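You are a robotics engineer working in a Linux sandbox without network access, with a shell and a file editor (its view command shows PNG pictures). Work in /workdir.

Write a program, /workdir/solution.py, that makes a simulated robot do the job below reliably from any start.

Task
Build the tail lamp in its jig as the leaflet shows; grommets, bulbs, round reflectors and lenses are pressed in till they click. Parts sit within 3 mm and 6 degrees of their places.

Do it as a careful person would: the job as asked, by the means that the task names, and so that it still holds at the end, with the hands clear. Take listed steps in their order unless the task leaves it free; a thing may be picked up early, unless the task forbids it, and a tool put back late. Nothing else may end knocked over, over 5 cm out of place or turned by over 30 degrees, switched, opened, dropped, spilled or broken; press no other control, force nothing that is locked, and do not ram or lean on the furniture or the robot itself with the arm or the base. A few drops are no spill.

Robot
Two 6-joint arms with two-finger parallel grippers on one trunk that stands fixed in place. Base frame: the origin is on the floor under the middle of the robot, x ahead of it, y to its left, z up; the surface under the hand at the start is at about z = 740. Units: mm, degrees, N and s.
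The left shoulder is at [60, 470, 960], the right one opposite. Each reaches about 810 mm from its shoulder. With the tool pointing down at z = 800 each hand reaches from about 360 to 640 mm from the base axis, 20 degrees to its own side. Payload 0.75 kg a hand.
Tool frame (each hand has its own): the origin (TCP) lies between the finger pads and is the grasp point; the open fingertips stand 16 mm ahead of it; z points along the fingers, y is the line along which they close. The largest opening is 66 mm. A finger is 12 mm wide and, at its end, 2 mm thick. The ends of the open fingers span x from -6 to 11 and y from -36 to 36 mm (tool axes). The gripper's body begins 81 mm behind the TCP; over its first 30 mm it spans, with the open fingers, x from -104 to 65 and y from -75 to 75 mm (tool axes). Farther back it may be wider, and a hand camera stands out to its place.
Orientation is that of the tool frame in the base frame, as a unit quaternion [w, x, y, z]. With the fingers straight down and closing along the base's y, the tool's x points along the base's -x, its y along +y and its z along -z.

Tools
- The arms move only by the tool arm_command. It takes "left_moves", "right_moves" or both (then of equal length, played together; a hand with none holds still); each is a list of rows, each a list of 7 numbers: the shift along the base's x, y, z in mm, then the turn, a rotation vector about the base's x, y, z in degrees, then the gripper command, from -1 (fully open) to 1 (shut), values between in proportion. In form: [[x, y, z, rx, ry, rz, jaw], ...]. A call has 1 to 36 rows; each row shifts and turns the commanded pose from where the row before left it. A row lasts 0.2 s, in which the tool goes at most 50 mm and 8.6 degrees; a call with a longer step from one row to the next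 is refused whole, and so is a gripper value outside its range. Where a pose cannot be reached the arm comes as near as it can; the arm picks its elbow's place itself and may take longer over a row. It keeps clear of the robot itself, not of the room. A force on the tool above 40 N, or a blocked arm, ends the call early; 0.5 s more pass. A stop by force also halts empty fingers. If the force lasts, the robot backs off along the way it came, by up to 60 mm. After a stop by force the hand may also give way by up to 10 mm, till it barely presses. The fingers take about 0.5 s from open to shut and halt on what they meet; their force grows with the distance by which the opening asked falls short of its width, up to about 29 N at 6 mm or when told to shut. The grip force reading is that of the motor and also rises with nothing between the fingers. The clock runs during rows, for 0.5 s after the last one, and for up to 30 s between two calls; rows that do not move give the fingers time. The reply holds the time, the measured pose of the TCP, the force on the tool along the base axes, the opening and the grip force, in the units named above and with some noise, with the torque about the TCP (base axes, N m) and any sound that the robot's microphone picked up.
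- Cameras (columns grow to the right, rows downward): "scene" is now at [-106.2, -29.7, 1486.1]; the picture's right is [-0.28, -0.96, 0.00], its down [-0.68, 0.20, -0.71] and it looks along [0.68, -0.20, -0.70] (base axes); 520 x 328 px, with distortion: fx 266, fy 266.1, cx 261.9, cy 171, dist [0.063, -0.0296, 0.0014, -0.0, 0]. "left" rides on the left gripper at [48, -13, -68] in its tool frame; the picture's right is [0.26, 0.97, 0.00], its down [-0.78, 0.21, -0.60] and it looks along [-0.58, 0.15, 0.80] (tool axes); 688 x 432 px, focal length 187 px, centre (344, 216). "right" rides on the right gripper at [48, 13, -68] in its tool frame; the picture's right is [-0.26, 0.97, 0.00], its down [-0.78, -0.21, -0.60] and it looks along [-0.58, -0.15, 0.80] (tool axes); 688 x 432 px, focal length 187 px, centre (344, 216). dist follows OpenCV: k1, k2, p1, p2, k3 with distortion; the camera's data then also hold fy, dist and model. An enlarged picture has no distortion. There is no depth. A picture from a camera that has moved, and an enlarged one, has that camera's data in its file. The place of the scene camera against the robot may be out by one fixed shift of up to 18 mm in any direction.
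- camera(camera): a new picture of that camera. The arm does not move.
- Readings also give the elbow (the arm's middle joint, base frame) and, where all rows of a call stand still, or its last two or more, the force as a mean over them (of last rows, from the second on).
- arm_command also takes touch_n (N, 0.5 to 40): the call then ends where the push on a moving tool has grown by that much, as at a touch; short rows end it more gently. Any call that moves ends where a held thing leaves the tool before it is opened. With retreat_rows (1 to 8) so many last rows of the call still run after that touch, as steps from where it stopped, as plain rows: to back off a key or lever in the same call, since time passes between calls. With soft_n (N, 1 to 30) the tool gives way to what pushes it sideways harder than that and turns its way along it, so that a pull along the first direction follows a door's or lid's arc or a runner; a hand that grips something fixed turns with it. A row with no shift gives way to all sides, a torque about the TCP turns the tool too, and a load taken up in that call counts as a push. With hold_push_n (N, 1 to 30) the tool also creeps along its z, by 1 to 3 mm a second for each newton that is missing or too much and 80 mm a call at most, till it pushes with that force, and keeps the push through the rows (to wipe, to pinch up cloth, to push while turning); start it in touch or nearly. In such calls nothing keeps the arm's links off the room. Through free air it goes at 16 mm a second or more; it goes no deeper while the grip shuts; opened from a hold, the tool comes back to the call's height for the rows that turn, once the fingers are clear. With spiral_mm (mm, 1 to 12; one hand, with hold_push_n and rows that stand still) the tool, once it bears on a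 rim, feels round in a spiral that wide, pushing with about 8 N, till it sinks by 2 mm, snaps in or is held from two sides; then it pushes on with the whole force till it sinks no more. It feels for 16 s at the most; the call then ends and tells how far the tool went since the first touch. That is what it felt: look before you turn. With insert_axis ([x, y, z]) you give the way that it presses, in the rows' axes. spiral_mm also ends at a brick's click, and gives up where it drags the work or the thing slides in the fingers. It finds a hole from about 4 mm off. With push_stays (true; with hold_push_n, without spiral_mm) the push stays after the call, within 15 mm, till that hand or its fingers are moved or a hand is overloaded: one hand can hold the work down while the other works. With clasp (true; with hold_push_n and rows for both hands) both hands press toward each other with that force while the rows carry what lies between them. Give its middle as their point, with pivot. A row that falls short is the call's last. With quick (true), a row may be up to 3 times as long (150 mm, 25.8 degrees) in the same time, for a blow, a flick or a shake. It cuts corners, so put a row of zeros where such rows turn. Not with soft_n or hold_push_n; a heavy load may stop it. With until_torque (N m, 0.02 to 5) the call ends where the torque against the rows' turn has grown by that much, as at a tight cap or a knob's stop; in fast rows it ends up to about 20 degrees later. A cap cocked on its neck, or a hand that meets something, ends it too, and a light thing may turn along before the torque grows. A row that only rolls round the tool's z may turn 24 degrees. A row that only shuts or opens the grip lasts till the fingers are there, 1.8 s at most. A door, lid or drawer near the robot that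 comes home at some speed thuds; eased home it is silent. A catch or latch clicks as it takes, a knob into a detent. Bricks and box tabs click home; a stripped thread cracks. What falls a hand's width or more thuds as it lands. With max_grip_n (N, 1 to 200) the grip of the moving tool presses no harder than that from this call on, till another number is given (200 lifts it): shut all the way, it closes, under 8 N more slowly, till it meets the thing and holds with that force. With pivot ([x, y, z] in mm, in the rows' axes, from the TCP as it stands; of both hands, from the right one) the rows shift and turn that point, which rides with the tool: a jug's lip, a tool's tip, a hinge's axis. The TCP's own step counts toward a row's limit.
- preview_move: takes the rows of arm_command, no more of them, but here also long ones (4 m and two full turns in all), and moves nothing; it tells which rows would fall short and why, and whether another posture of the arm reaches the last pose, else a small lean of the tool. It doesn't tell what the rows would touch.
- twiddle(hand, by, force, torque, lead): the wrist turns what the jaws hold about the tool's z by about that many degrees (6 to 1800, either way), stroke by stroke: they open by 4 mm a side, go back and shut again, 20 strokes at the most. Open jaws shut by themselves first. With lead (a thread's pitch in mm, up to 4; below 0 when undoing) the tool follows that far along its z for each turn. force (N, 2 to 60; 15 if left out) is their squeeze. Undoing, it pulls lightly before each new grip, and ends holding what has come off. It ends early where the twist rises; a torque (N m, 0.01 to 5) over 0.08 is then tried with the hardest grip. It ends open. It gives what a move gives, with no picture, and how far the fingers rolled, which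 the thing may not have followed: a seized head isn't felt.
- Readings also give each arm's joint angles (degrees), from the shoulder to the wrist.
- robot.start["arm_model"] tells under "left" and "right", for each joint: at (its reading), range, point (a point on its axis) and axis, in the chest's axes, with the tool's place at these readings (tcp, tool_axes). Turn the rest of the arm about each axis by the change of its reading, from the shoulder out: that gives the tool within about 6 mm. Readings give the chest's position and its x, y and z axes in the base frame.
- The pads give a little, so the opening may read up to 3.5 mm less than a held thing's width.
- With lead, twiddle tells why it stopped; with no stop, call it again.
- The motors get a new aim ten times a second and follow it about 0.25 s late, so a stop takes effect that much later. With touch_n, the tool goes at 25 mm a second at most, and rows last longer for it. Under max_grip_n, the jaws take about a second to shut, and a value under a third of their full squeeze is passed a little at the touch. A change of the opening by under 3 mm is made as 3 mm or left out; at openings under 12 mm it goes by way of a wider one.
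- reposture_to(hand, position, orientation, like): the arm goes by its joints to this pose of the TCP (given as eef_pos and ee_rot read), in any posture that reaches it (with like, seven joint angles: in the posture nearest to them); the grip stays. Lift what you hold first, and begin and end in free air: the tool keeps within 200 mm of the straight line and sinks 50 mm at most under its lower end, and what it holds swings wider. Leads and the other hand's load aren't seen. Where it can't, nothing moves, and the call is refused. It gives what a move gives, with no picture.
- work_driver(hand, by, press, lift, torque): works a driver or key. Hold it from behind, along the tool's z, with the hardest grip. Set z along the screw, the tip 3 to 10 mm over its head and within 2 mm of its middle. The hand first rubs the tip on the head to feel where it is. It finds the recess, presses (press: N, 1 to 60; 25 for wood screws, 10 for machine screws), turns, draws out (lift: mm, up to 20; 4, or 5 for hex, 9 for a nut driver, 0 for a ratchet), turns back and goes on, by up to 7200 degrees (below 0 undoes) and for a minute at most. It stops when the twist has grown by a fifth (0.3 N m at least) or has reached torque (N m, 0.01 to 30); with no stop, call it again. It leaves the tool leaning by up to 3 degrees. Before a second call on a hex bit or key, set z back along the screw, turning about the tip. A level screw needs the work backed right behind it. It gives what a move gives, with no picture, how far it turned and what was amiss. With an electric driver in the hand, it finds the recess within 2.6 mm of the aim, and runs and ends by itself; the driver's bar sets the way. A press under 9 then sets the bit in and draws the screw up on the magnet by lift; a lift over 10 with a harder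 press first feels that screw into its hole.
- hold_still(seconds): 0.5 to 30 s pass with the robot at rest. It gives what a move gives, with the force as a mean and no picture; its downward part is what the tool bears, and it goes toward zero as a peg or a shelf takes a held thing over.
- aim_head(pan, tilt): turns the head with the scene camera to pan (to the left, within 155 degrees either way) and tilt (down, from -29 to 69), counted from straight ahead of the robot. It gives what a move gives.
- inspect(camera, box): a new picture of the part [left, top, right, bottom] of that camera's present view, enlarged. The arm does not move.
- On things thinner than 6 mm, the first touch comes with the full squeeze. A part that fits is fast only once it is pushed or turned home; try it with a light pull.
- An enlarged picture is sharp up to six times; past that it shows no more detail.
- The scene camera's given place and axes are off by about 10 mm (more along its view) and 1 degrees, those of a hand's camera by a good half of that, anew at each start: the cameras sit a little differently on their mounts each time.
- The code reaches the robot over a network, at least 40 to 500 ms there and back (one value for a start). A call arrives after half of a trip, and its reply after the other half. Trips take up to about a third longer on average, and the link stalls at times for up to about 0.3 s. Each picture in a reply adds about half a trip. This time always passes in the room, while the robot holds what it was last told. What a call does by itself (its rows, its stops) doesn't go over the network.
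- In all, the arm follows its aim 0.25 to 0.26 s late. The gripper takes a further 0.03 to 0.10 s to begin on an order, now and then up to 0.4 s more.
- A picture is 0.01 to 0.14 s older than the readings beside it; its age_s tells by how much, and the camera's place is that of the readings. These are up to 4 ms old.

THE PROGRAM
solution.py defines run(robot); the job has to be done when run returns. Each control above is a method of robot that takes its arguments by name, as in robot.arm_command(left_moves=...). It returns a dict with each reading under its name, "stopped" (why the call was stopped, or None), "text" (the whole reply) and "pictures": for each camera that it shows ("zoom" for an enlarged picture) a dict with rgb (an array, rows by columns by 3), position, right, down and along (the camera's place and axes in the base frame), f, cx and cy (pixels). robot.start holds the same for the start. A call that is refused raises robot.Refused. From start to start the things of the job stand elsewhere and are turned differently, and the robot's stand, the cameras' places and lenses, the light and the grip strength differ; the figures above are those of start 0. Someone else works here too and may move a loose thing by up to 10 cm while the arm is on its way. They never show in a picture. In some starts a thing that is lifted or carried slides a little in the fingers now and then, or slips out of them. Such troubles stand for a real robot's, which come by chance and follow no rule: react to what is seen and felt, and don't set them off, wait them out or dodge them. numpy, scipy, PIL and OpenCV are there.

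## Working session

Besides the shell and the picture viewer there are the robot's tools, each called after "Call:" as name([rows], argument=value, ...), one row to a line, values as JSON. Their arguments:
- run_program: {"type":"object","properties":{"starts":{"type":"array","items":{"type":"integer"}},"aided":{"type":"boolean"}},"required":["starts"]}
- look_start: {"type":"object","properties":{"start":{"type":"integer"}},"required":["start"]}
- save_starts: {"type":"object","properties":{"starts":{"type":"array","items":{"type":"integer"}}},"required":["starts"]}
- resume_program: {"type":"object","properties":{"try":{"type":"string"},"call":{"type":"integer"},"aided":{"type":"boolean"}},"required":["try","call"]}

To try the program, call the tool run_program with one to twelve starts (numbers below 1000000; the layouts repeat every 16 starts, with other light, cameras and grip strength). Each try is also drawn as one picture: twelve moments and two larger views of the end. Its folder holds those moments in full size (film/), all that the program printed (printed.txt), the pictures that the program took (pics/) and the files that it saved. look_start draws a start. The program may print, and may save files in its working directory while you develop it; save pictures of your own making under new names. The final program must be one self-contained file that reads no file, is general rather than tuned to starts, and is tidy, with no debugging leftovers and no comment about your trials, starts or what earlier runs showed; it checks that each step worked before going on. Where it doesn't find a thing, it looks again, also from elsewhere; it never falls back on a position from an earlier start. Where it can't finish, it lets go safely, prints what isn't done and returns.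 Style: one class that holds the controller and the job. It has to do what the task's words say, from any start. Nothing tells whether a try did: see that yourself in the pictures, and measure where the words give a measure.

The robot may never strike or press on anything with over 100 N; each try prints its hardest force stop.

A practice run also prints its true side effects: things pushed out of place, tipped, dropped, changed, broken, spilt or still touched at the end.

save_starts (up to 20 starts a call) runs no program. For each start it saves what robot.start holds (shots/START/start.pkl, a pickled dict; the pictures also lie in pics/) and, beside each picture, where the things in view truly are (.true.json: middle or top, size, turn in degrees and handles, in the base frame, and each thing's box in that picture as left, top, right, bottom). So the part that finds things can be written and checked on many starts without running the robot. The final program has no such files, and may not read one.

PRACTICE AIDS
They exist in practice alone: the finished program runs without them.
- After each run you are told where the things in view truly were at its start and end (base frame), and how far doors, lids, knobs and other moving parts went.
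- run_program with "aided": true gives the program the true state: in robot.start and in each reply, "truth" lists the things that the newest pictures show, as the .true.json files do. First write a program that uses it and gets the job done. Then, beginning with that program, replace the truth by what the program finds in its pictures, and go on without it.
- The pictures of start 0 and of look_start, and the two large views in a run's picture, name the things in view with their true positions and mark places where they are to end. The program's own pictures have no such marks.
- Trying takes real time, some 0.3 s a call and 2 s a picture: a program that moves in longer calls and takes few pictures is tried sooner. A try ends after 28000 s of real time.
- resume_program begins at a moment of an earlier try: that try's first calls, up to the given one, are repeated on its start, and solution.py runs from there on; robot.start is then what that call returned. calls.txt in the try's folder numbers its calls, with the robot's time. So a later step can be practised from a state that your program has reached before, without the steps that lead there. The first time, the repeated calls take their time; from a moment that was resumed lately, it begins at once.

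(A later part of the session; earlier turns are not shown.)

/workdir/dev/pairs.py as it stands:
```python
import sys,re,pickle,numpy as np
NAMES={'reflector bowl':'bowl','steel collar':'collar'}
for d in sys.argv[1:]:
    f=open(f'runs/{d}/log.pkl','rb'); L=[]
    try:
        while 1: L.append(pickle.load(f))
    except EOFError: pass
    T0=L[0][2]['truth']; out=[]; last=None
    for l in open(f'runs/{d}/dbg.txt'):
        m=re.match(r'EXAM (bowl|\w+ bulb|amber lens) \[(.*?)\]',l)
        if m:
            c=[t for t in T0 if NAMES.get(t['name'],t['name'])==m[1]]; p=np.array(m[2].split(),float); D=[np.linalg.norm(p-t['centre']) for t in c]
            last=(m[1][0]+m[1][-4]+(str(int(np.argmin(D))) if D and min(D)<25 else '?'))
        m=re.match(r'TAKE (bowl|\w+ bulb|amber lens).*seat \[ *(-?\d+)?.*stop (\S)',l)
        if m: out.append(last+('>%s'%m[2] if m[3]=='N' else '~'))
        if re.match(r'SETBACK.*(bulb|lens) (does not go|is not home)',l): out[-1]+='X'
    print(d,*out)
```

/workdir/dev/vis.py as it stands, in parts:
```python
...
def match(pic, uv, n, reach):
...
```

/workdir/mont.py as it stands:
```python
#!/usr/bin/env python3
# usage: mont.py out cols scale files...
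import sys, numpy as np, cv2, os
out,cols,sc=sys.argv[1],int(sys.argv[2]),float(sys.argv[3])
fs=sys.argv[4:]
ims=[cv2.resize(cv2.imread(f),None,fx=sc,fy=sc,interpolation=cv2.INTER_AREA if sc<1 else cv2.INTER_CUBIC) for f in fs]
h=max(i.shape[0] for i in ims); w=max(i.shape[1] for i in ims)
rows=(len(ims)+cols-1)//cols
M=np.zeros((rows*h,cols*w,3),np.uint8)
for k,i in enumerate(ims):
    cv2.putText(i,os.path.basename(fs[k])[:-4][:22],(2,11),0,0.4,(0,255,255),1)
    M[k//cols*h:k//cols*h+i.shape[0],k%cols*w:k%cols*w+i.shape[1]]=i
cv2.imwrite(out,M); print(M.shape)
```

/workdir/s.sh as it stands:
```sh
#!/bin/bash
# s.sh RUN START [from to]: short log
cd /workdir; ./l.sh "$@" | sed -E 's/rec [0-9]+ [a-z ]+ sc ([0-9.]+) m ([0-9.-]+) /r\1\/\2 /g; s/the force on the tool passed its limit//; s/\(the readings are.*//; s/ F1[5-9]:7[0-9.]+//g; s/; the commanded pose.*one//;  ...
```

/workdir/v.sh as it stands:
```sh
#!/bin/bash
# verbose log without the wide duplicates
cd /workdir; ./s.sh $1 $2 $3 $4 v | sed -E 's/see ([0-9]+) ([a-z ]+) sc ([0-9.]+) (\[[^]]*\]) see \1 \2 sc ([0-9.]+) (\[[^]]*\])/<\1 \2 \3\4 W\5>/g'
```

```bash
cd /workdir && python3 dev/pairs.py $(ls runs | grep -E '^0(18|19|2[0-9])_' ) 2>&1 | grep -E 'al' | sed -E 's/ (bb|wb|ab)[0-9?][>~][-0-9]*X?//g'; for s in 42 43 47; do n=$(grep -n 'DONE red lens' runs/026_start$s/dbg.txt | cut -d: -f1); echo "== $s"; tail -n +$n runs/026_start$s/dbg.txt | grep -E '^(TAKE|DONE|SETBACK|PRESS|TUG)' | cut -c1-130; done
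```

```text
023_start2 al1>-92 al0>92
024_start16 al1>92 al0>-92
024_start17 al1>-92 al0>92
024_start19 al1>-92 al0>92
024_start28 al1>92 al0>-92X al?>-92 al0>-92
024_start29 al0>92 al1>-92
024_start30 al0>-92 al1>92
026_start32 al1>-92X al?>-92X al?>-92X al?>-92X
026_start33 al0>-92 al1>92 al?>92 al?>92 al?>92 al?>92 al?>92
026_start42 al1>-92X al?>92 al0>-92
026_start43 al1>92 al0>-92 al?>-92 al?>-92 al?>-92
026_start47 al0>-92 al1>92
== 42
DONE red lens tries 1 C t=1194 [0. 0. 0.] e[ 2.4 -4.8 -0.5] yaw 179/0 tilt 1/0
TAKE amber lens left w56 cost -0.0 gtilt 7 slant 6 seat [-92.   0.] stop None
PRESS 705 [ 0.2 -0.1 -1.3] 0.5
PRESS 722 [ 0.2  0.5 -1.5] 1.0
SETBACK 737 the amber lens is not home
TAKE amber lens right w56 cost -0.0 gtilt 23 slant 22 seat [92.  0.] stop None
TUG 760 False
PRESS 776 [ 0.7 -0.2 -0. ] 0.7
DONE amber lens tries 1 C t=1346 [0. 0. 0.] e[ 3.2 -3.1 -0.9] yaw 179/179 tilt 0/0
TAKE amber lens left w56 cost 0.0 gtilt 7 slant 7 seat [-92.   0.] stop None
PRESS 817 [ 0.5 -0.3 -0.3] 1.5
DONE amber lens tries 1 C t=1408 [0. 0. 0.] e[ 3.2 -2.7 -0.8] yaw 179/179 tilt 0/0
== 43
DONE red lens tries 1 C t=1230 [0. 0. 0.] e[ 2.3  0.3 -1.1] yaw 172/171 tilt 0/0
TAKE amber lens left w56 cost 0.0 gtilt 7 slant 7 seat [92.  0.] stop None
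PRESS 838 [ 0.3 -0.1 -0.4] 0.3
DONE amber lens tries 1 C t=1282 [0. 0. 0.] e[ 2.3  0.2 -0.9] yaw 172/172 tilt 0/0
TAKE amber lens left w56 cost 1.6 gtilt 45 slant 45 seat [-92.   0.] stop None
SETBACK 875 the housing is not where it was seen
TAKE amber lens left w56 cost 1.5 gtilt 45 slant 44 seat [-92.   0.] stop None
SETBACK 919 the housing is not where it was seen
TAKE amber lens left w56 cost 1.5 gtilt 45 slant 44 seat [-92.   0.] stop None
SETBACK 952 the housing is not where it was seen
TAKE amber lens left w56 cost 1.5 gtilt 45 slant 44 seat [-92.   0.] stop None
PRESS 998 [0.8 0.2 0.8] 0.7
DONE amber lens tries 1 C t=1502 [0. 0. 0.] e[ 2.1  1.4 -1.8] yaw 172/172 tilt 0/0
== 47
DONE red lens tries 5 C t=1515 [0. 0. 0.] e[-0.5  3.4  0.7] yaw 177/177 tilt 3/0
TAKE amber lens left w56 cost 0.9 gtilt 7 slant 7 seat [-92.   0.] stop None
PRESS 914 [ 0.2 -0.1 -0.1] 0.7
DONE amber lens tries 1 C t=1599 [0. 0. 0.] e[-7.4  3.5 -0.7] yaw 177/177 tilt 0/0
TAKE amber lens left w56 cost 0.9 gtilt 30 slant 30 seat [92.  0.] stop None
PRESS 954 [ 0.5 -0.2  0.3] 0.6
PRESS 970 [0.1 0.1 0.1] 0.5
DONE amber lens tries 1 C t=1679 [0. 0. 0.] e[-7.8  5.  -1.5] yaw 177/177 tilt 0/0
```

```bash
cd /workdir && n=$(grep -n 'DONE red lens' runs/026_start33/dbg.txt | cut -d: -f1); tail -n +$n runs/026_start33/dbg.txt | grep -E '^(STATE|EXAM|TAKE|DONE|SETBACK|PRESS|TUG|  inhand)' | cut -c1-130 | head -24; ls runs/026_start43/o | grep -E '^087[45]'; ./v.sh 026 32 270 300 | cut -c1-700
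```

```text
DONE red lens tries 1 C t=1090 [0. 0. 0.] e[ 0.8 -4.3 -1.3] yaw 87/88 tilt 0/0
STATE 694 t=1090
EXAM amber lens [522. 187. 766.] lean 0 cost 0.0 left
TAKE amber lens left w56 cost 0.0 gtilt 7 slant 7 seat [-92.   0.] stop None
  inhand 707 [ 0.7  0.2 -4.1  1.2  1.2  0. ]
  inhand 709 [-0.2 -0.1 -0.  -0.2 -0.9 -0. ]
  inhand 717 [-0.2 -0.1 -0.1 -0.1 -0.2  0. ]
PRESS 721 [ 0.4 -0.3 -0.5] 0.4
DONE amber lens tries 1 C t=1138 [0. 0. 0.] e[ 1.4 -3.9 -1.2] yaw 87/88 tilt 0/0
STATE 733 t=1138
EXAM amber lens [439. 185. 765.] lean 0 cost 5.7 left
TAKE amber lens left w56 cost 5.7 gtilt 45 slant 45 seat [92.  0.] stop None
  inhand 745 [-0.6 -0.4 -0.2 -0.2 -4.4  0.3]
SETBACK 745 the amber lens lies awkwardly in the fingers
  inhand 748 [ 0.8  0.  -1.3  0.  -3.  -0.3]
STATE 763 t=1176
EXAM amber lens [515. 222. 767.] lean 0 cost 5.6 left
TAKE amber lens left w56 cost 5.6 gtilt 45 slant 45 seat [92.  0.] stop None
  inhand 773 [ 0.2 -0.5  0.  -0.7 -6.6  0.7]
SETBACK 773 the amber lens lies awkwardly in the fingers
  inhand 776 [ 0.4 -0.1  0.   0.1 -0.2 -0.1]
STATE 792 t=1218
EXAM amber lens [516. 220. 767.] lean 1 cost 5.6 left
TAKE amber lens left w56 cost 5.6 gtilt 45 slant 44 seat [92.  0.] stop None
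0875_amberlens.jpg
0875_amberlensW.jpg
0875_housing.jpg
0875_housingW.jpg
 <270 collar 0.78[-0.2 0.1 0.5 1 0.6 2.9] W0.77> <270 housing 0.70[-0.3 -0.3 -0.1 -0.1 -0.1 0.2] W0.71> inhand 270 [0 0 0.1 0.8 0.5 0] <274 housing 0.73[0 -0.1 0 0 0.1 -0.1] W0.74> <274 collar 0.67[0 -0.2 -0.1 -0.1 -0.4 -0.4] W0.70> DONE collar tries 1 t=485 [0.1 0.1 0] e[-9.9 -2.2 0.2] tilt 1/0
@274 EXAM collar [613 -504 751] lean 106 cost 7.5 right r0.70/0.89 lean 106 moved [1 -1.5 -1.7] see 278 bulb tray sc 0.81 [1.4 1.2 -1.3 0.1 -0.8 -0.1] r0.75/0.92 lean 106 moved [-1.5 3.2 2.4] <278 collar 0.75[-0.7 -0.9 -0.9 0.1 1 2] W0.76> e[-12.3 -3.1 -1.4] tilt 106/107
TAKE collar right w13 cost 14.6 gtilt -128 slant 22 seat [92 48] stop (([479., -220., 753]), 107) <281 collar 0.73[1.3 -1.2 1.2 -0.5 -0.9 -2.4] W0.73> set 283 2 [1.3 0.2 0.3] set 284 1 [1.1 -0.8 0.3] grip 285 16.4 32.9
SETBACK 285 the fingers did not close on the collar
@297 EXAM collar [620 -499 750] lean 104 cost 7.4 right see 299 bulb tray sc 0.94 [1 -0.2 -2.6 0.1 -1.8 0.2] r0.72/0.82 lean 108 moved [-1.1 -3.6 0.1]
```

```bash
cd /workdir && grep -h SETBACK runs/026_start47/dbg.txt runs/026_start37/dbg.txt runs/026_start35/dbg.txt | cut -c1-100
```

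```text
SETBACK 325 the fingers did not close on the collar
SETBACK 349 the fingers did not close on the collar
SETBACK 494 the bowl is not where it was seen
SETBACK 154 the fingers did not close on the grommet
SETBACK 436 the bowl is not where it was seen
SETBACK 510 the white bulb is not where it was seen
SETBACK 805 the left arm was stopped: stopped in row 6 (left hand): the held thing left the tool; th
SETBACK 916 the red lens does not go in
SETBACK 953 the fingers did not get round the red lens
SETBACK 465 there is no way to take the bowl
SETBACK 593 the white bulb does not go in
SETBACK 666 the white bulb is not where it was seen
SETBACK 680 the white bulb is not where it was seen
SETBACK 708 the white bulb is not where it was seen
SETBACK 750 the right arm was stopped: stopped in row 5 (right hand): the force on the tool passed i
```

```bash
cd /workdir && ./v.sh 026 47 312 385 | cut -c1-600; ./v.sh 026 37 142 175 | cut -c1-600; ./v.sh 026 35 460 490 | cut -c1-500
```

```text
@313 EXAM collar [532 -590 748] lean 71 cost 1.6 right r0.72/0.74 lean 71 moved [-1.5 -1.6 -0.5] r0.75/0.83 lean 71 moved [-0.5 -0.1 0] <317 collar 0.74[0.3 -0.2 -0.3 0.3 -0.6 -9.1] W0.74> e[-2.7 4.2 0.9] tilt 71/71
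TAKE collar right w13 cost 1.9 gtilt 30 slant 42 seat [92 48] <319 collar 0.67[-0.3 0 0.2 0.3 0 -3.1] W0.67> set 320 1 [0 1.3 -0.1] set 324 4 [-1.2 -2.6 0] grip 325 16.2 32.9
SETBACK 325 the fingers did not close on the collar
@337 EXAM collar [530 -590 748] lean 70 cost 1.7 right r0.71/0.76 lean 71 moved [0 -1.1 0.2] r0.70/0.76 lean 71 moved [0 -0.2 0] <341 collar 0.69[-0.1 0 -0.2 0.2 -0.2 -0.1] W0.69> e[-1.8 3.5 0.9] tilt 71/71
TAKE collar right w13 cost 1.6 gtilt 30 slant 41 seat [92 48] <343 collar 0.66[0 0.2 0.3 0.5 -0.3 -2.8] W0.68> set 344 1 [1.1 -0.1 -1.2] set 348 4 [0 -1.8 0.2] grip 349 16.2 33.0
SETBACK 349 the fingers did not close on the collar
@361 EXAM collar [532 -590 748] lean 69 cost 1.4 right r0.71/0.71 lean 69 moved [0.2 -1.2 -0.1] r0.70/0.82 lean 72 moved [-0.4 -0.1 0.2] <365 collar 0.78[0.3 0.6 -0.1 1.8 -0.2 7.3] W0.78> e[-2.4 3.9 0.7] tilt 70/71
TAKE collar right w13 cost 1.8 gtilt 30 slant 41 seat [92 48] <367 collar 0.66[-0.6 0.8 0.4 1 -0.2 4.2] W0.64> set 370 3 [-1.9 1.8 -4.3] set 373 3 [0.3 -0.2 0.3] grip 374 11.6 32.9 <377 collar 0.70[-0.2 2.2 -1.7 0.9 1 -6.1] W0.68> <377 housing 0.79[-0.1 0 -0.3 0 0 0.1] W0.79> inhand 377 [0.1 1.8 -1.8 1 0.9 0.2] set 379 2 [-1 1.9 -1.3] <380 collar 0.70[-0.1 -0.2 -0.2 0.1 0.1 -6.5] W0.70> <380 housing 0.74[0.3 -0.3 0.3 -0.1 0.2 0.1] W0.75> inhand 380 [0 -0.1 0 0 0.1 0] set 384 4 [-1.3 -1.9 -0.5]
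hover 384 [-1.3 -1.9 16.5] F0[0.7 1 12.5]0.2[-1 -2 1]11.6
 <144 housing 0.70[0.1 -0.1 0.5 0 -0.1 0] W0.70> <144 grommet 0.75[0 0.2 -0.2 0.2 0 0] W0.75> DONE grommet tries 1 C t=242 [0 0 0] ?
@144 EXAM grommet [296 -414 758] lean 1 cost 0.1 right see 146 bulb tray sc 0.76 [-0.1 -1.1 -1.3 0 0 -0.1] r0.81/1.20 lean 0 moved [0.5 -0.5 -0.8] see 148 bulb tray sc 0.64 [0.6 -0.8 0.3 0.4 -0.9 -0.1] r0.80/1.22 lean 0 moved [0 -1.1 -0.6] <148 grommet 0.80[0 -1 -0.2 -0.4 -0.3 1.6] W0.80>
TAKE grommet right w22 cost -0.1 gtilt 15 slant 15 seat [-92 48] <150 grommet 0.76[0.1 0.9 0.6 0 -0.1 2.6] W0.76> set 151 1 [0.4 -0.2 -3.4] set 153 2 [-0.6 0.4 -1] grip 154 8.4 18.9
SETBACK 154 the fingers did not close on the grommet
@166 EXAM grommet [412 -251 757] lean 0 cost 0.1 right see 168 bulb tray sc 0.85 [-0.4 -0.1 0.7 -0.3 -0.2 -0.4] r0.76/1.16 lean 0 moved [3.5 1.4 0.1]
TAKE grommet right w22 cost 0.1 gtilt 7 slant 7 seat [92 48] <170 grommet 0.81[-0.7 -0.7 0.8 -0.1 -0.5 -3] W0.81> set 171 1 [-1 0 -0.9] set 172 1 [0.6 -0.1 -0.4] grip 173 18.3 14.3
 <460 housing 0.72[0.3 0.1 0.1 0.2 0 0] W0.72> <460 bowl 0.79[-0.4 0.6 0.3 -0.2 0.3 -0.3] W0.80> DONE bowl tries 1 t=757 [0.3 0.1 0.8] e[-2.2 -5.8 1.3] tilt 0/0
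@460 EXAM bowl [712 138 761] lean 84 cost 15.8 left r0.47/-0.01 lean 80 moved [2.2 -1.1 -0.5] r0.46/0.12 lean 36 moved [-8.7 -6.1 -1.6] <465 bowl 0.21[1 -0.4 -5.3 0.1 -1.2 0.1] W0.50> NIS19 e[364.1 135.7 -30.7] tilt 91/0
SETBACK 465 there is no way to take the bowl
@475 EXAM bowl [411 -285 762] lean 1 cost 0.0 right see 477 bulb tray sc 0.70 [-0.6 -1.3 1.3 -0.7 0.1 0] see 477 jig sc 0.50 [0 -0.9 0.9 0 -0.2 0] NIS16 r0.75/0.94 lean 0 moved [0.6 0.2 -0.4] e[-5 -5.5 -0.4] tilt 0/0
TAKE bowl right w42 cost 0.0 gtilt 15 slant 15 seat [-92 0] <479 bowl 0.83[-0.6 0 0.5 -0.2 0 1.5] W0.81> set 481 2 [1.1 -0.5 -0.8] set 482 1 [-0.3 0 0.1] grip 483 40.9 32.2 <486 bowl 0.80[0.1 -0.3 2.1 -0.2 0.1 0.1] W0.80> <486 housing 0.73[0 0.1 -0.3 -0.1 0 0] W0.73> inhand 486 [0 -0.6 1.7 -0.2 0.1 0] set 488 2 [0.9 1 2.8] <489 bowl 0.79[0 0.3 0.4 -0.1 0.1 -0.8] W0.79> <489 housing 0.71[0 -0.1 0 -0.1 -0.1 0] W0.71> inhand 489 [0 0.1 0.2 -0.1 0.1 0]
```

```bash
cd /workdir && python3 - <<'EOF'
import glob,re,collections,numpy as np
S=collections.defaultdict(list)
for f in sorted(glob.glob('runs/02[3-9]_*/dbg.txt')):
    for l in open(f):
        m=re.match(r'\s+rec (\d+) ([a-z ]+) sc ([\d.]+) m ([\d.-]+) lean (\d+)',l)
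        if m:
            S[m[2]].append((float(m[3]),float(m[4])))
            if float(m[4])<0.5 or float(m[3])<0.5: print(f[5:-8],m[1],m[2],m[3],m[4],m[5],end=' | ')
print()
for k,v in S.items(): print(k,len(v),np.percentile(v,[5,25,50],axis=0).T.round(2).tolist())
EOF
```

```text
023_start2 219 grommet 0.32 0.46 3 | 023_start2 221 grommet 0.25 0.33 1 | 023_start2 279 grommet 0.35 0.46 1 | 023_start2 279 grommet 0.33 0.43 1 | 023_start2 279 grommet 0.30 0.12 1 | 023_start2 281 grommet 0.25 0.34 1 | 023_start2 283 grommet 0.46 0.70 5 | 023_start2 859 amber bulb 0.63 0.18 1 | 023_start6 170 grommet 0.27 0.06 179 | 023_start6 172 grommet 0.31 0.16 180 | 023_start6 196 grommet 0.30 0.20 180 | 023_start6 198 grommet 0.32 0.28 179 | 023_start7 227 grommet 0.25 0.38 1 | 023_start7 229 grommet 0.43 0.59 2 | 023_start7 250 grommet 0.00 0.31 68 | 023_start7 252 grommet 0.23 0.37 2 | 023_start7 264 grommet 0.25 0.14 91 | 023_start7 266 grommet 0.17 0.16 91 | 023_start7 278 grommet 0.27 0.28 91 | 023_start7 280 grommet 0.31 0.24 180 | 023_start7 318 grommet 0.20 -0.22 69 | 023_start7 318 grommet 0.46 -0.09 80 | 023_start7 321 grommet 0.54 0.16 55 | 023_start7 321 grommet 0.30 -0.26 62 | 023_start7 321 grommet 0.12 0.02 1 | 023_start7 333 grommet 0.34 -0.02 62 | 023_start7 333 grommet 0.21 -0.29 69 | 023_start7 333 grommet 0.26 -0.34 89 | 023_start7 333 grommet 0.34 -0.02 62 | 023_start7 333 grommet 0.44 -0.14 48 | 023_start7 333 grommet 0.32 -0.24 57 | 023_start7 333 grommet 0.34 -0.13 63 | 023_start7 333 grommet 0.31 -0.17 1 | 023_start7 336 grommet 0.29 -0.01 67 | 023_start7 343 grommet 0.27 0.44 0 | 023_start7 343 grommet 0.27 0.47 1 | 023_start7 349 grommet 0.31 0.04 94 | 023_start7 352 grommet 0.34 0.30 179 | 023_start7 352 grommet 0.34 0.31 179 | 023_start7 352 grommet 0.30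 0.31 95 | 023_start7 352 grommet 0.36 0.32 179 | 023_start7 354 grommet 0.31 0.21 179 | 023_start7 356 grommet 0.30 0.23 179 | 023_start7 383 grommet 0.22 -0.32 49 | 023_start7 383 grommet 0.44 -0.18 84 | 023_start7 386 grommet 0.49 -0.02 65 | 023_start7 386 grommet 0.81 -0.07 142 | 023_start7 398 grommet 0.33 -0.05 62 | 023_start7 398 grommet 0.19 -0.29 83 | 023_start7 398 grommet 0.31 -0.30 62 | 023_start7 398 grommet 0.33 -0.02 63 | 023_start7 398 grommet 0.44 -0.13 48 | 023_start7 398 grommet 0.33 -0.21 57 | 023_start7 398 grommet 0.34 -0.12 63 | 023_start7 398 grommet 0.28 -0.28 179 | 023_start7 408 grommet 0.26 0.45 2 | 023_start7 414 grommet 0.32 0.02 82 | 023_start7 417 grommet 0.34 0.29 180 | 023_start7 417 grommet 0.34 0.29 179 | 023_start7 417 grommet 0.34 0.28 180 | 023_start7 423 grommet 0.45 0.07 114 | 023_start7 423 grommet 0.16 -0.17 69 | 023_start7 423 grommet 0.27 -0.02 64 | 023_start7 423 grommet 0.28 -0.02 63 | 023_start7 423 grommet 0.47 0.06 113 | 023_start7 423 grommet 0.43 0.21 97 | 023_start7 423 grommet 0.42 0.14 112 | 023_start7 423 grommet 0.40 -0.01 116 | 023_start7 426 grommet 0.23 0.08 89 | 023_start7 426 grommet 0.19 0.04 1 | 023_start7 426 grommet 0.30 0.20 67 | 023_start7 426 grommet 0.23 0.09 1 | 023_start7 426 grommet 0.44 0.18 65 | 023_start7 426 grommet 0.44 0.26 92 | 023_start7 429 grommet 0.21 -0.02 86 | 023_start7 429 grommet 0.50 0.29 80 | 023_start7 429 grommet 0.26 0.03 69 | 023_start7 429 grommet 0.50 0.31 81 | 023_start7 429 grommet 0.51 0.30 82 | 023_start7 429 grommet 0.40 0.24 94 | 023_start7 429 grommet 0.46 0.18 77 | 023_start7 429 grommet 0.40 0.16 84 | 023_start7 431 grommet 0.39 0.16 89 | 023_start7 433 grommet 0.45 0.11 110 | 023_start7 460 grommet 0.15 -0.28 66 | 023_start7 460 grommet 0.46 -0.06 82 | 023_start7 463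 grommet 0.48 0.02 68 | 023_start7 463 grommet 0.74 -0.11 144 | 023_start7 475 grommet 0.33 -0.03 63 | 023_start7 475 grommet 0.20 -0.31 97 | 023_start7 475 grommet 0.28 -0.29 96 | 023_start7 475 grommet 0.34 0.00 63 | 023_start7 475 grommet 0.33 -0.27 52 | 023_start7 475 grommet 0.25 -0.28 62 | 023_start7 475 grommet 0.32 -0.21 63 | 023_start7 475 grommet 0.29 -0.18 0 | 023_start7 478 grommet 0.07 -0.27 65 | 023_start7 478 grommet 0.18 -0.04 89 | 023_start7 478 grommet 0.24 -0.28 53 | 023_start7 485 grommet 0.26 0.44 1 | 023_start7 491 grommet 0.31 -0.01 82 | 023_start7 494 grommet 0.34 0.29 180 | 023_start7 494 grommet 0.35 0.31 179 | 023_start7 494 grommet 0.30 0.25 179 | 023_start7 494 grommet 0.34 0.30 179 | 023_start7 496 grommet 0.31 0.22 180 | 023_start7 498 grommet 0.28 0.21 179 | 023_start7 525 grommet 0.19 -0.24 68 | 023_start7 525 grommet 0.44 -0.17 83 | 023_start7 528 grommet 0.58 0.17 57 | 023_start7 528 grommet 0.82 -0.08 143 | 023_start7 540 grommet 0.32 -0.05 62 | 023_start7 540 grommet 0.21 -0.28 60 | 023_start7 540 grommet 0.26 -0.36 68 | 023_start7 540 grommet 0.33 -0.03 63 | 023_start7 540 grommet 0.31 -0.18 56 | 023_start7 540 grommet 0.33 -0.21 57 | 023_start7 540 grommet 0.35 -0.12 63 | 023_start7 540 grommet 0.30 -0.17 1 | 023_start7 543 grommet 0.06 -0.32 59 | 023_start7 543 grommet 0.29 -0.21 54 | 023_start7 543 grommet 0.53 0.03 59 | 023_start7 550 grommet 0.31 0.49 1 | 023_start7 553 grommet 0.12 -0.24 67 | 023_start7 555 grommet 0.13 -0.13 1 | 023_start7 582 grommet 0.22 -0.31 71 | 023_start7 582 grommet 0.21 -0.26 61 | 023_start7 582 grommet 0.45 -0.06 83 | 023_start7 585 grommet 0.61 0.04 52 | 023_start7 585 grommet 0.44 -0.22 1 | 023_start7 597 grommet 0.34 -0.02 63 | 023_start7 597 grommet 0.23 -0.26 62 | 023_start7 597 grommet 0.29 -0.31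 89 | 023_start7 597 grommet 0.33 -0.02 63 | 023_start7 597 grommet 0.30 -0.23 1 | 023_start7 597 grommet 0.26 -0.27 59 | 023_start7 597 grommet 0.31 -0.23 64 | 023_start7 597 grommet 0.30 -0.20 1 | 023_start7 600 grommet 0.15 -0.22 58 | 023_start7 600 grommet 0.29 -0.22 53 | 023_start7 600 grommet 0.37 -0.07 67 | 023_start7 607 grommet 0.32 0.50 1 | 023_start7 607 grommet 0.30 0.50 1 | 023_start7 610 grommet 0.05 -0.31 1 | 023_start7 612 grommet 0.13 -0.23 69 | 023_start7 639 grommet 0.16 -0.26 69 | 023_start7 639 grommet 0.51 -0.12 81 | 023_start7 642 grommet 0.39 -0.04 68 | 023_start7 642 grommet 0.36 -0.26 65 | 023_start7 654 grommet 0.33 -0.03 62 | 023_start7 654 grommet 0.20 -0.28 61 | 023_start7 654 grommet 0.27 -0.33 69 | 023_start7 654 grommet 0.23 -0.19 67 | 023_start7 654 grommet 0.34 -0.03 62 | 023_start7 654 grommet 0.33 -0.22 58 | 023_start7 654 grommet 0.34 -0.12 62 | 023_start7 654 grommet 0.30 -0.19 1 | 023_start7 657 grommet 0.00 -0.20 66 | 023_start7 657 grommet 0.27 -0.25 54 | 023_start7 657 grommet 0.25 -0.14 70 | 023_start7 664 grommet 0.29 0.48 2 | 023_start7 670 grommet 0.39 0.10 71 | 023_start7 673 grommet 0.35 0.32 180 | 023_start7 673 grommet 0.36 0.32 179 | 023_start7 673 grommet 0.30 0.25 179 | 023_start7 673 grommet 0.36 0.31 179 | 023_start7 675 grommet 0.31 0.23 179 | 023_start7 677 grommet 0.29 0.23 179 | 023_start7 704 grommet 0.21 -0.30 70 | 023_start7 704 grommet 0.49 -0.16 81 | 023_start7 707 grommet 0.49 0.00 60 | 023_start7 707 grommet 0.71 -0.18 144 | 023_start7 719 grommet 0.34 -0.02 62 | 023_start7 719 grommet 0.20 -0.35 59 | 023_start7 719 grommet 0.27 -0.30 94 | 023_start7 719 grommet 0.41 -0.20 49 | 023_start7 719 grommet 0.34 -0.03 62 | 023_start7 719 grommet 0.20 -0.30 90 | 023_start7 719 grommet 0.30 -0.23 65 | 023_start7 719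 grommet 0.28 -0.24 0 | 023_start7 722 grommet 0.00 -0.16 66 | 023_start7 722 grommet 0.35 -0.15 54 | 023_start7 722 grommet 0.46 -0.03 63 | 023_start7 729 grommet 0.31 0.44 69 | 023_start7 732 grommet 0.15 -0.25 59 | 023_start7 734 grommet 0.04 -0.29 89 | 023_start7 761 grommet 0.20 -0.31 60 | 023_start7 761 grommet 0.46 -0.19 81 | 023_start7 764 grommet 0.50 0.03 65 | 023_start7 764 grommet 0.83 -0.08 143 | 023_start7 776 grommet 0.49 -0.00 118 | 023_start7 776 grommet 0.22 -0.26 96 | 023_start7 776 grommet 0.33 -0.33 80 | 023_start7 776 grommet 0.46 -0.20 51 | 023_start7 776 grommet 0.35 -0.01 62 | 023_start7 776 grommet 0.31 -0.22 58 | 023_start7 776 grommet 0.36 -0.11 63 | 023_start7 776 grommet 0.31 -0.29 1 | 023_start7 779 grommet 0.14 -0.25 59 | 023_start7 779 grommet 0.41 -0.05 61 | 023_start7 779 grommet 0.32 -0.20 53 | 023_start7 786 grommet 0.27 0.46 1 | 023_start7 786 grommet 0.33 0.48 69 | 023_start7 789 grommet 0.21 0.11 89 | 023_start7 791 grommet 0.13 -0.13 0 | 023_start7 818 grommet 0.15 -0.30 64 | 023_start7 818 grommet 0.46 -0.12 83 | 023_start7 821 grommet 0.22 0.11 60 | 023_start7 821 grommet 0.82 -0.03 143 | 023_start7 833 grommet 0.51 0.02 118 | 023_start7 833 grommet 0.21 -0.27 97 | 023_start7 833 grommet 0.26 -0.32 94 | 023_start7 833 grommet 0.44 -0.13 48 | 023_start7 833 grommet 0.34 -0.02 62 | 023_start7 833 grommet 0.22 -0.28 89 | 023_start7 833 grommet 0.31 -0.24 64 | 023_start7 833 grommet 0.30 -0.31 1 | 023_start7 836 grommet 0.00 -0.32 56 | 023_start7 836 grommet 0.26 -0.26 54 | 023_start7 843 grommet 0.24 0.42 1 | 023_start7 849 grommet 0.26 -0.01 85 | 023_start7 852 grommet 0.35 0.29 180 | 023_start7 852 grommet 0.35 0.29 179 | 023_start7 852 grommet 0.34 0.28 180 | 023_start7 855 grommet 0.16 -0.15 1 | 023_start7 858 grommet 0.18 -0.16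 66 | 023_start7 858 grommet 0.38 -0.01 114 | 023_start7 858 grommet 0.45 0.05 114 | 023_start7 858 grommet 0.45 0.25 97 | 023_start7 858 grommet 0.22 0.04 1 | 023_start7 858 grommet 0.47 0.04 112 | 023_start7 858 grommet 0.39 0.09 112 | 023_start7 858 grommet 0.39 0.00 114 | 023_start7 861 grommet 0.24 0.12 63 | 023_start7 861 grommet 0.21 0.03 71 | 023_start7 861 grommet 0.28 0.14 67 | 023_start7 861 grommet 0.35 0.17 64 | 023_start7 861 grommet 0.55 0.23 123 | 023_start7 861 grommet 0.41 0.23 96 | 023_start7 864 grommet 0.19 -0.03 93 | 023_start7 864 grommet 0.50 0.30 82 | 023_start7 864 grommet 0.54 0.35 82 | 023_start7 864 grommet 0.30 0.08 69 | 023_start7 864 grommet 0.51 0.16 99 | 023_start7 864 grommet 0.44 0.25 93 | 023_start7 864 grommet 0.43 0.24 93 | 023_start7 864 grommet 0.38 0.15 90 | 023_start7 866 grommet 0.36 0.20 99 | 023_start7 868 grommet 0.39 0.15 92 | 023_start8 912 white bulb 0.43 0.29 1 | 023_start8 943 white bulb 0.25 0.01 1 | 023_start8 945 white bulb 0.31 -0.30 93 | 023_start8 966 white bulb 0.18 -0.02 0 | 023_start8 966 white bulb 0.30 0.05 86 | 023_start8 966 white bulb 0.22 -0.02 92 | 023_start8 966 white bulb 0.30 -0.20 90 | 023_start8 966 white bulb 0.26 0.01 91 | 023_start8 966 white bulb 0.24 -0.14 92 | 023_start8 966 white bulb 0.21 -0.12 87 | 023_start8 966 white bulb 0.30 -0.15 0 | 023_start8 969 white bulb 0.27 -0.05 1 | 023_start8 969 white bulb 0.16 0.02 1 | 023_start8 969 white bulb 0.31 0.07 3 | 023_start8 969 white bulb 0.18 0.02 0 | 023_start8 969 white bulb 0.35 0.11 94 | 023_start8 969 white bulb 0.24 -0.00 91 | 023_start8 969 white bulb 0.19 -0.08 1 | 023_start8 969 white bulb 0.29 -0.25 0 | 023_start8 972 white bulb 0.18 -0.01 1 | 023_start8 975 white bulb 0.37 0.04 88 | 023_start8 975 white bulb 0.31 -0.13 91 | 023_start8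 975 white bulb 0.24 -0.28 1 | 023_start8 975 white bulb 0.23 -0.31 94 | 023_start8 978 white bulb 0.17 -0.16 0 | 023_start8 978 white bulb 0.27 0.02 92 | 023_start8 978 white bulb 0.28 -0.14 88 | 023_start8 978 white bulb 0.22 0.04 1 | 023_start8 978 white bulb 0.14 -0.01 1 | 023_start8 978 white bulb 0.19 -0.02 0 | 023_start8 978 white bulb 0.19 -0.01 2 | 023_start8 978 white bulb 0.29 -0.00 84 | 023_start8 981 white bulb 0.35 0.12 90 | 023_start8 981 white bulb 0.23 -0.04 92 | 023_start8 981 white bulb 0.30 0.05 87 | 023_start8 981 white bulb 0.15 -0.05 1 | 023_start8 981 white bulb 0.29 0.15 2 | 023_start8 981 white bulb 0.26 0.21 89 | 023_start8 981 white bulb 0.16 -0.05 0 | 023_start8 981 white bulb 0.20 -0.03 89 | 023_start8 984 white bulb 0.52 0.22 87 | 023_start8 984 white bulb 0.41 0.17 85 | 023_start8 984 white bulb 0.27 0.19 1 | 023_start8 984 white bulb 0.37 0.15 88 | 023_start8 984 white bulb 0.36 -0.03 89 | 023_start8 984 white bulb 0.42 0.39 78 | 023_start8 984 white bulb 0.37 0.01 88 | 023_start8 984 white bulb 0.19 0.13 0 | 023_start8 986 white bulb 0.32 -0.18 0 | 023_start8 988 white bulb 0.18 -0.22 94 | 023_start8 1000 white bulb 0.35 -0.02 92 | 023_start8 1002 white bulb 0.22 -0.08 95 | 023_start8 1023 white bulb 0.22 -0.12 1 | 023_start8 1023 white bulb 0.40 0.22 1 | 023_start8 1023 white bulb 0.31 -0.17 1 | 023_start8 1023 white bulb 0.28 0.11 92 | 023_start8 1023 white bulb 0.23 -0.02 96 | 023_start8 1023 white bulb 0.23 -0.23 93 | 023_start8 1023 white bulb 0.31 -0.17 94 | 023_start8 1023 white bulb 0.22 -0.09 94 | 023_start8 1026 white bulb 0.20 0.11 88 | 023_start8 1026 white bulb 0.32 0.06 0 | 023_start8 1026 white bulb 0.22 -0.02 1 | 023_start8 1026 white bulb 0.34 0.07 85 | 023_start8 1026 white bulb 0.26 -0.17 0 | 023_start8 1026 white bulb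 0.26 -0.10 1 | 023_start8 1026 white bulb 0.34 -0.15 1 | 023_start8 1026 white bulb 0.32 0.06 1 | 023_start8 1029 white bulb 0.19 -0.13 1 | 023_start8 1029 white bulb 0.71 0.44 92 | 023_start8 1029 white bulb 0.52 0.12 95 | 023_start8 1029 white bulb 0.22 -0.01 1 | 023_start8 1029 white bulb 0.37 -0.12 2 | 023_start8 1029 white bulb 0.26 -0.18 90 | 023_start8 1029 white bulb 0.29 -0.13 87 | 023_start8 1042 white bulb 0.20 -0.24 1 | 023_start8 1044 white bulb 0.19 -0.10 95 | 023_start8 1065 white bulb 0.35 0.13 90 | 023_start8 1065 white bulb 0.17 -0.05 1 | 023_start8 1065 white bulb 0.30 0.09 84 | 023_start8 1065 white bulb 0.33 -0.02 1 | 023_start8 1065 white bulb 0.30 -0.03 2 | 023_start8 1065 white bulb 0.32 -0.20 1 | 023_start8 1065 white bulb 0.22 0.15 1 | 023_start8 1065 white bulb 0.32 -0.21 1 | 023_start8 1068 white bulb 0.23 0.08 1 | 023_start8 1068 white bulb 0.47 0.15 85 | 023_start8 1068 white bulb 0.29 0.06 1 | 023_start8 1068 white bulb 0.15 0.05 0 | 023_start8 1071 white bulb 0.64 0.37 90 | 023_start8 1071 white bulb 0.29 0.29 0 | 023_start8 1071 white bulb 0.75 0.44 92 | 023_start8 1071 white bulb 0.29 0.05 1 | 023_start8 1071 white bulb 0.14 -0.04 89 | 023_start8 1071 white bulb 0.33 0.24 91 | 023_start8 1071 white bulb 0.34 0.03 95 | 023_start8 1071 white bulb 0.54 0.30 92 | 023_start8 1073 white bulb 0.67 0.41 87 | 023_start8 1085 white bulb 0.64 0.38 87 | 023_start8 1097 white bulb 0.63 0.39 87 | 023_start8 1109 white bulb 0.64 0.40 89 | 025_start32 516 grommet 0.37 0.48 179 | 025_start32 518 grommet 0.42 0.46 89 | 025_start32 520 grommet 0.45 0.30 52 | 025_start32 534 grommet 0.41 0.65 1 | 025_start35 263 grommet 0.30 0.39 57 | 025_start35 265 grommet 0.31 0.25 69 | 025_start42 357 grommet 0.77 0.31 0 | 025_start42 385 grommet 0.76 0.32 1 | 026_start35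 463 bowl 0.47 -0.01 80 | 026_start35 465 bowl 0.46 0.12 36 | 026_start35 664 white bulb 0.30 -0.32 1 | 026_start35 666 white bulb 0.27 -0.07 87 | 026_start35 678 white bulb 0.40 0.15 95 | 026_start35 680 white bulb 0.30 0.19 85 | 026_start35 701 white bulb 0.17 0.10 0 | 026_start35 701 white bulb 0.31 -0.03 1 | 026_start35 701 white bulb 0.22 -0.01 1 | 026_start35 701 white bulb 0.35 0.08 87 | 026_start35 701 white bulb 0.00 0.13 0 | 026_start35 701 white bulb 0.19 0.14 2 | 026_start35 701 white bulb 0.49 0.00 97 | 026_start35 706 white bulb 0.56 -0.18 92 | 026_start35 708 white bulb 0.28 -0.05 1 | 026_start35 729 white bulb 0.16 -0.15 93 | 026_start35 729 white bulb 0.20 -0.12 91 | 026_start35 729 white bulb 0.18 0.03 1 | 026_start35 729 white bulb 0.19 -0.18 1 | 026_start35 729 white bulb 0.21 0.07 93 | 026_start35 729 white bulb 0.15 -0.19 0 | 026_start35 729 white bulb 0.26 -0.04 0 | 026_start36 386 collar 0.54 0.15 65 | 026_start36 497 bowl 0.00 0.05 0 | 026_start36 499 bowl 0.00 -0.37 2 | 026_start36 511 bowl 0.45 -0.18 47 | 026_start36 513 bowl 0.60 0.02 48 | 026_start36 534 bowl 0.20 0.10 72 | 026_start36 534 bowl 0.30 0.11 178 | 026_start36 534 bowl 0.15 0.01 70 | 026_start36 534 bowl 0.18 0.01 61 | 026_start36 534 bowl 0.27 0.05 179 | 026_start36 534 bowl 0.29 0.09 180 | 026_start36 534 bowl 0.42 0.08 47 | 026_start36 537 bowl 0.34 0.13 92 | 026_start36 537 bowl 0.48 0.06 42 | 026_start36 537 bowl 0.29 0.22 73 | 026_start36 537 bowl 0.28 0.20 71 | 026_start36 537 bowl 0.29 0.19 61 | 026_start36 537 bowl 0.59 0.37 68 | 026_start36 537 bowl 0.27 0.14 75 | 026_start36 539 bowl 0.21 0.03 66 | 026_start36 541 bowl 0.33 0.05 58 | 026_start36 543 bowl 0.60 0.44 64 | 026_start36 566 bowl 0.19 0.07 72 | 026_start36 566 bowl 0.23 0.13 70 | 026_start36 566 bowl 0.10 -0.03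 69 | 026_start36 566 bowl 0.20 0.01 61 | 026_start36 566 bowl 0.31 0.09 179 | 026_start36 566 bowl 0.31 0.11 180 | 026_start36 566 bowl 0.20 -0.01 28 | 026_start36 569 bowl 0.27 0.11 84 | 026_start36 569 bowl 0.39 0.01 54 | 026_start36 569 bowl 0.29 0.19 74 | 026_start36 569 bowl 0.28 0.19 70 | 026_start36 569 bowl 0.60 0.38 68 | 026_start36 569 bowl 0.23 0.14 61 | 026_start36 569 bowl 0.29 0.16 69 | 026_start36 571 bowl 0.64 0.33 42 | 026_start36 573 bowl 0.19 0.05 74 | 026_start36 575 bowl 0.33 0.14 64 | 026_start36 589 bowl 0.29 0.03 23 | 026_start36 593 bowl 0.00 -0.49 0 | 026_start37 434 bowl 0.18 0.15 71 | 026_start37 436 bowl 0.58 0.30 92 | 026_start37 508 white bulb 0.29 0.22 88 | 026_start37 510 white bulb 0.32 0.25 92 | 026_start43 325 collar 0.67 0.48 1 | 026_start47 293 collar 0.28 0.28 73 | 026_start47 492 bowl 0.28 0.32 179 | 
grommet 371 [[0.16, 0.3, 0.38], [-0.3, -0.12, 0.2]]
collar 54 [[0.55, 0.63, 0.68], [0.5, 0.74, 0.83]]
bowl 104 [[0.18, 0.29, 0.63], [-0.01, 0.12, 0.64]]
white bulb 158 [[0.16, 0.22, 0.31], [-0.21, -0.05, 0.06]]
amber bulb 32 [[0.58, 0.62, 0.68], [0.58, 0.73, 0.75]]
reflector 48 [[0.73, 0.79, 0.82], [0.74, 0.85, 0.96]]
```

```bash
cd /workdir && D=runs/026_start43/o; ls $D | grep -E '^09[789]' | tr '\n' ' '; python3 mont.py /tmp/m.png 2 0.8 $D/0875_housing.jpg $D/0875_amberlens.jpg; cat dev/ed.py
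```

```text
0970_survey.jpg 0972_amberlens.jpg 0972_amberlensW.jpg 0972_lenstray.jpg 0974_amberlens.jpg 0974_amberlensW.jpg 0981_amberlens.jpg 0981_amberlensW.jpg 0981_housing.jpg 0981_housingW.jpg 0984_amberlens.jpg 0984_amberlensW.jpg 0984_housing.jpg 0984_housingW.jpg 0994_amberlens.jpg 0994_amberlensW.jpg 0994_housing.jpg 0994_housingW.jpg 0998_amberlens.jpg 0998_amberlensW.jpg 0998_housing.jpg 0998_housingW.jpg (346, 1100, 3)
def sub(f,*pairs):
    f='/workdir/src/'+f+'.py' if '/' not in f else f; s=open(f).read()
    for a,b in zip(pairs[::2],pairs[1::2]):
        assert s.count(a)==1,(s.count(a),a); s=s.replace(a,b)
    open(f,'w').write(s)
def redef(f,text,name=None):
    """replace function(s) by name"""
    import re
    f='/workdir/src/'+f+'.py'; s=open(f).read(); text=text.strip('\n')
    ind=re.match(r' *',text).group(); name=name or re.search(r"def (\w+)",text).group(1)
    m=re.search(r'^(%s@staticmethod\n)?%sdef %s\(.*\n(?:(?:%s .*)?\n)*'%(ind,ind,name,ind),s,re.M); assert m,name
    tail=len(m.group())-len(m.group().rstrip('\n'))
    open(f,'w').write(s[:m.start()]+text+'\n'*tail+s[m.end():])
```

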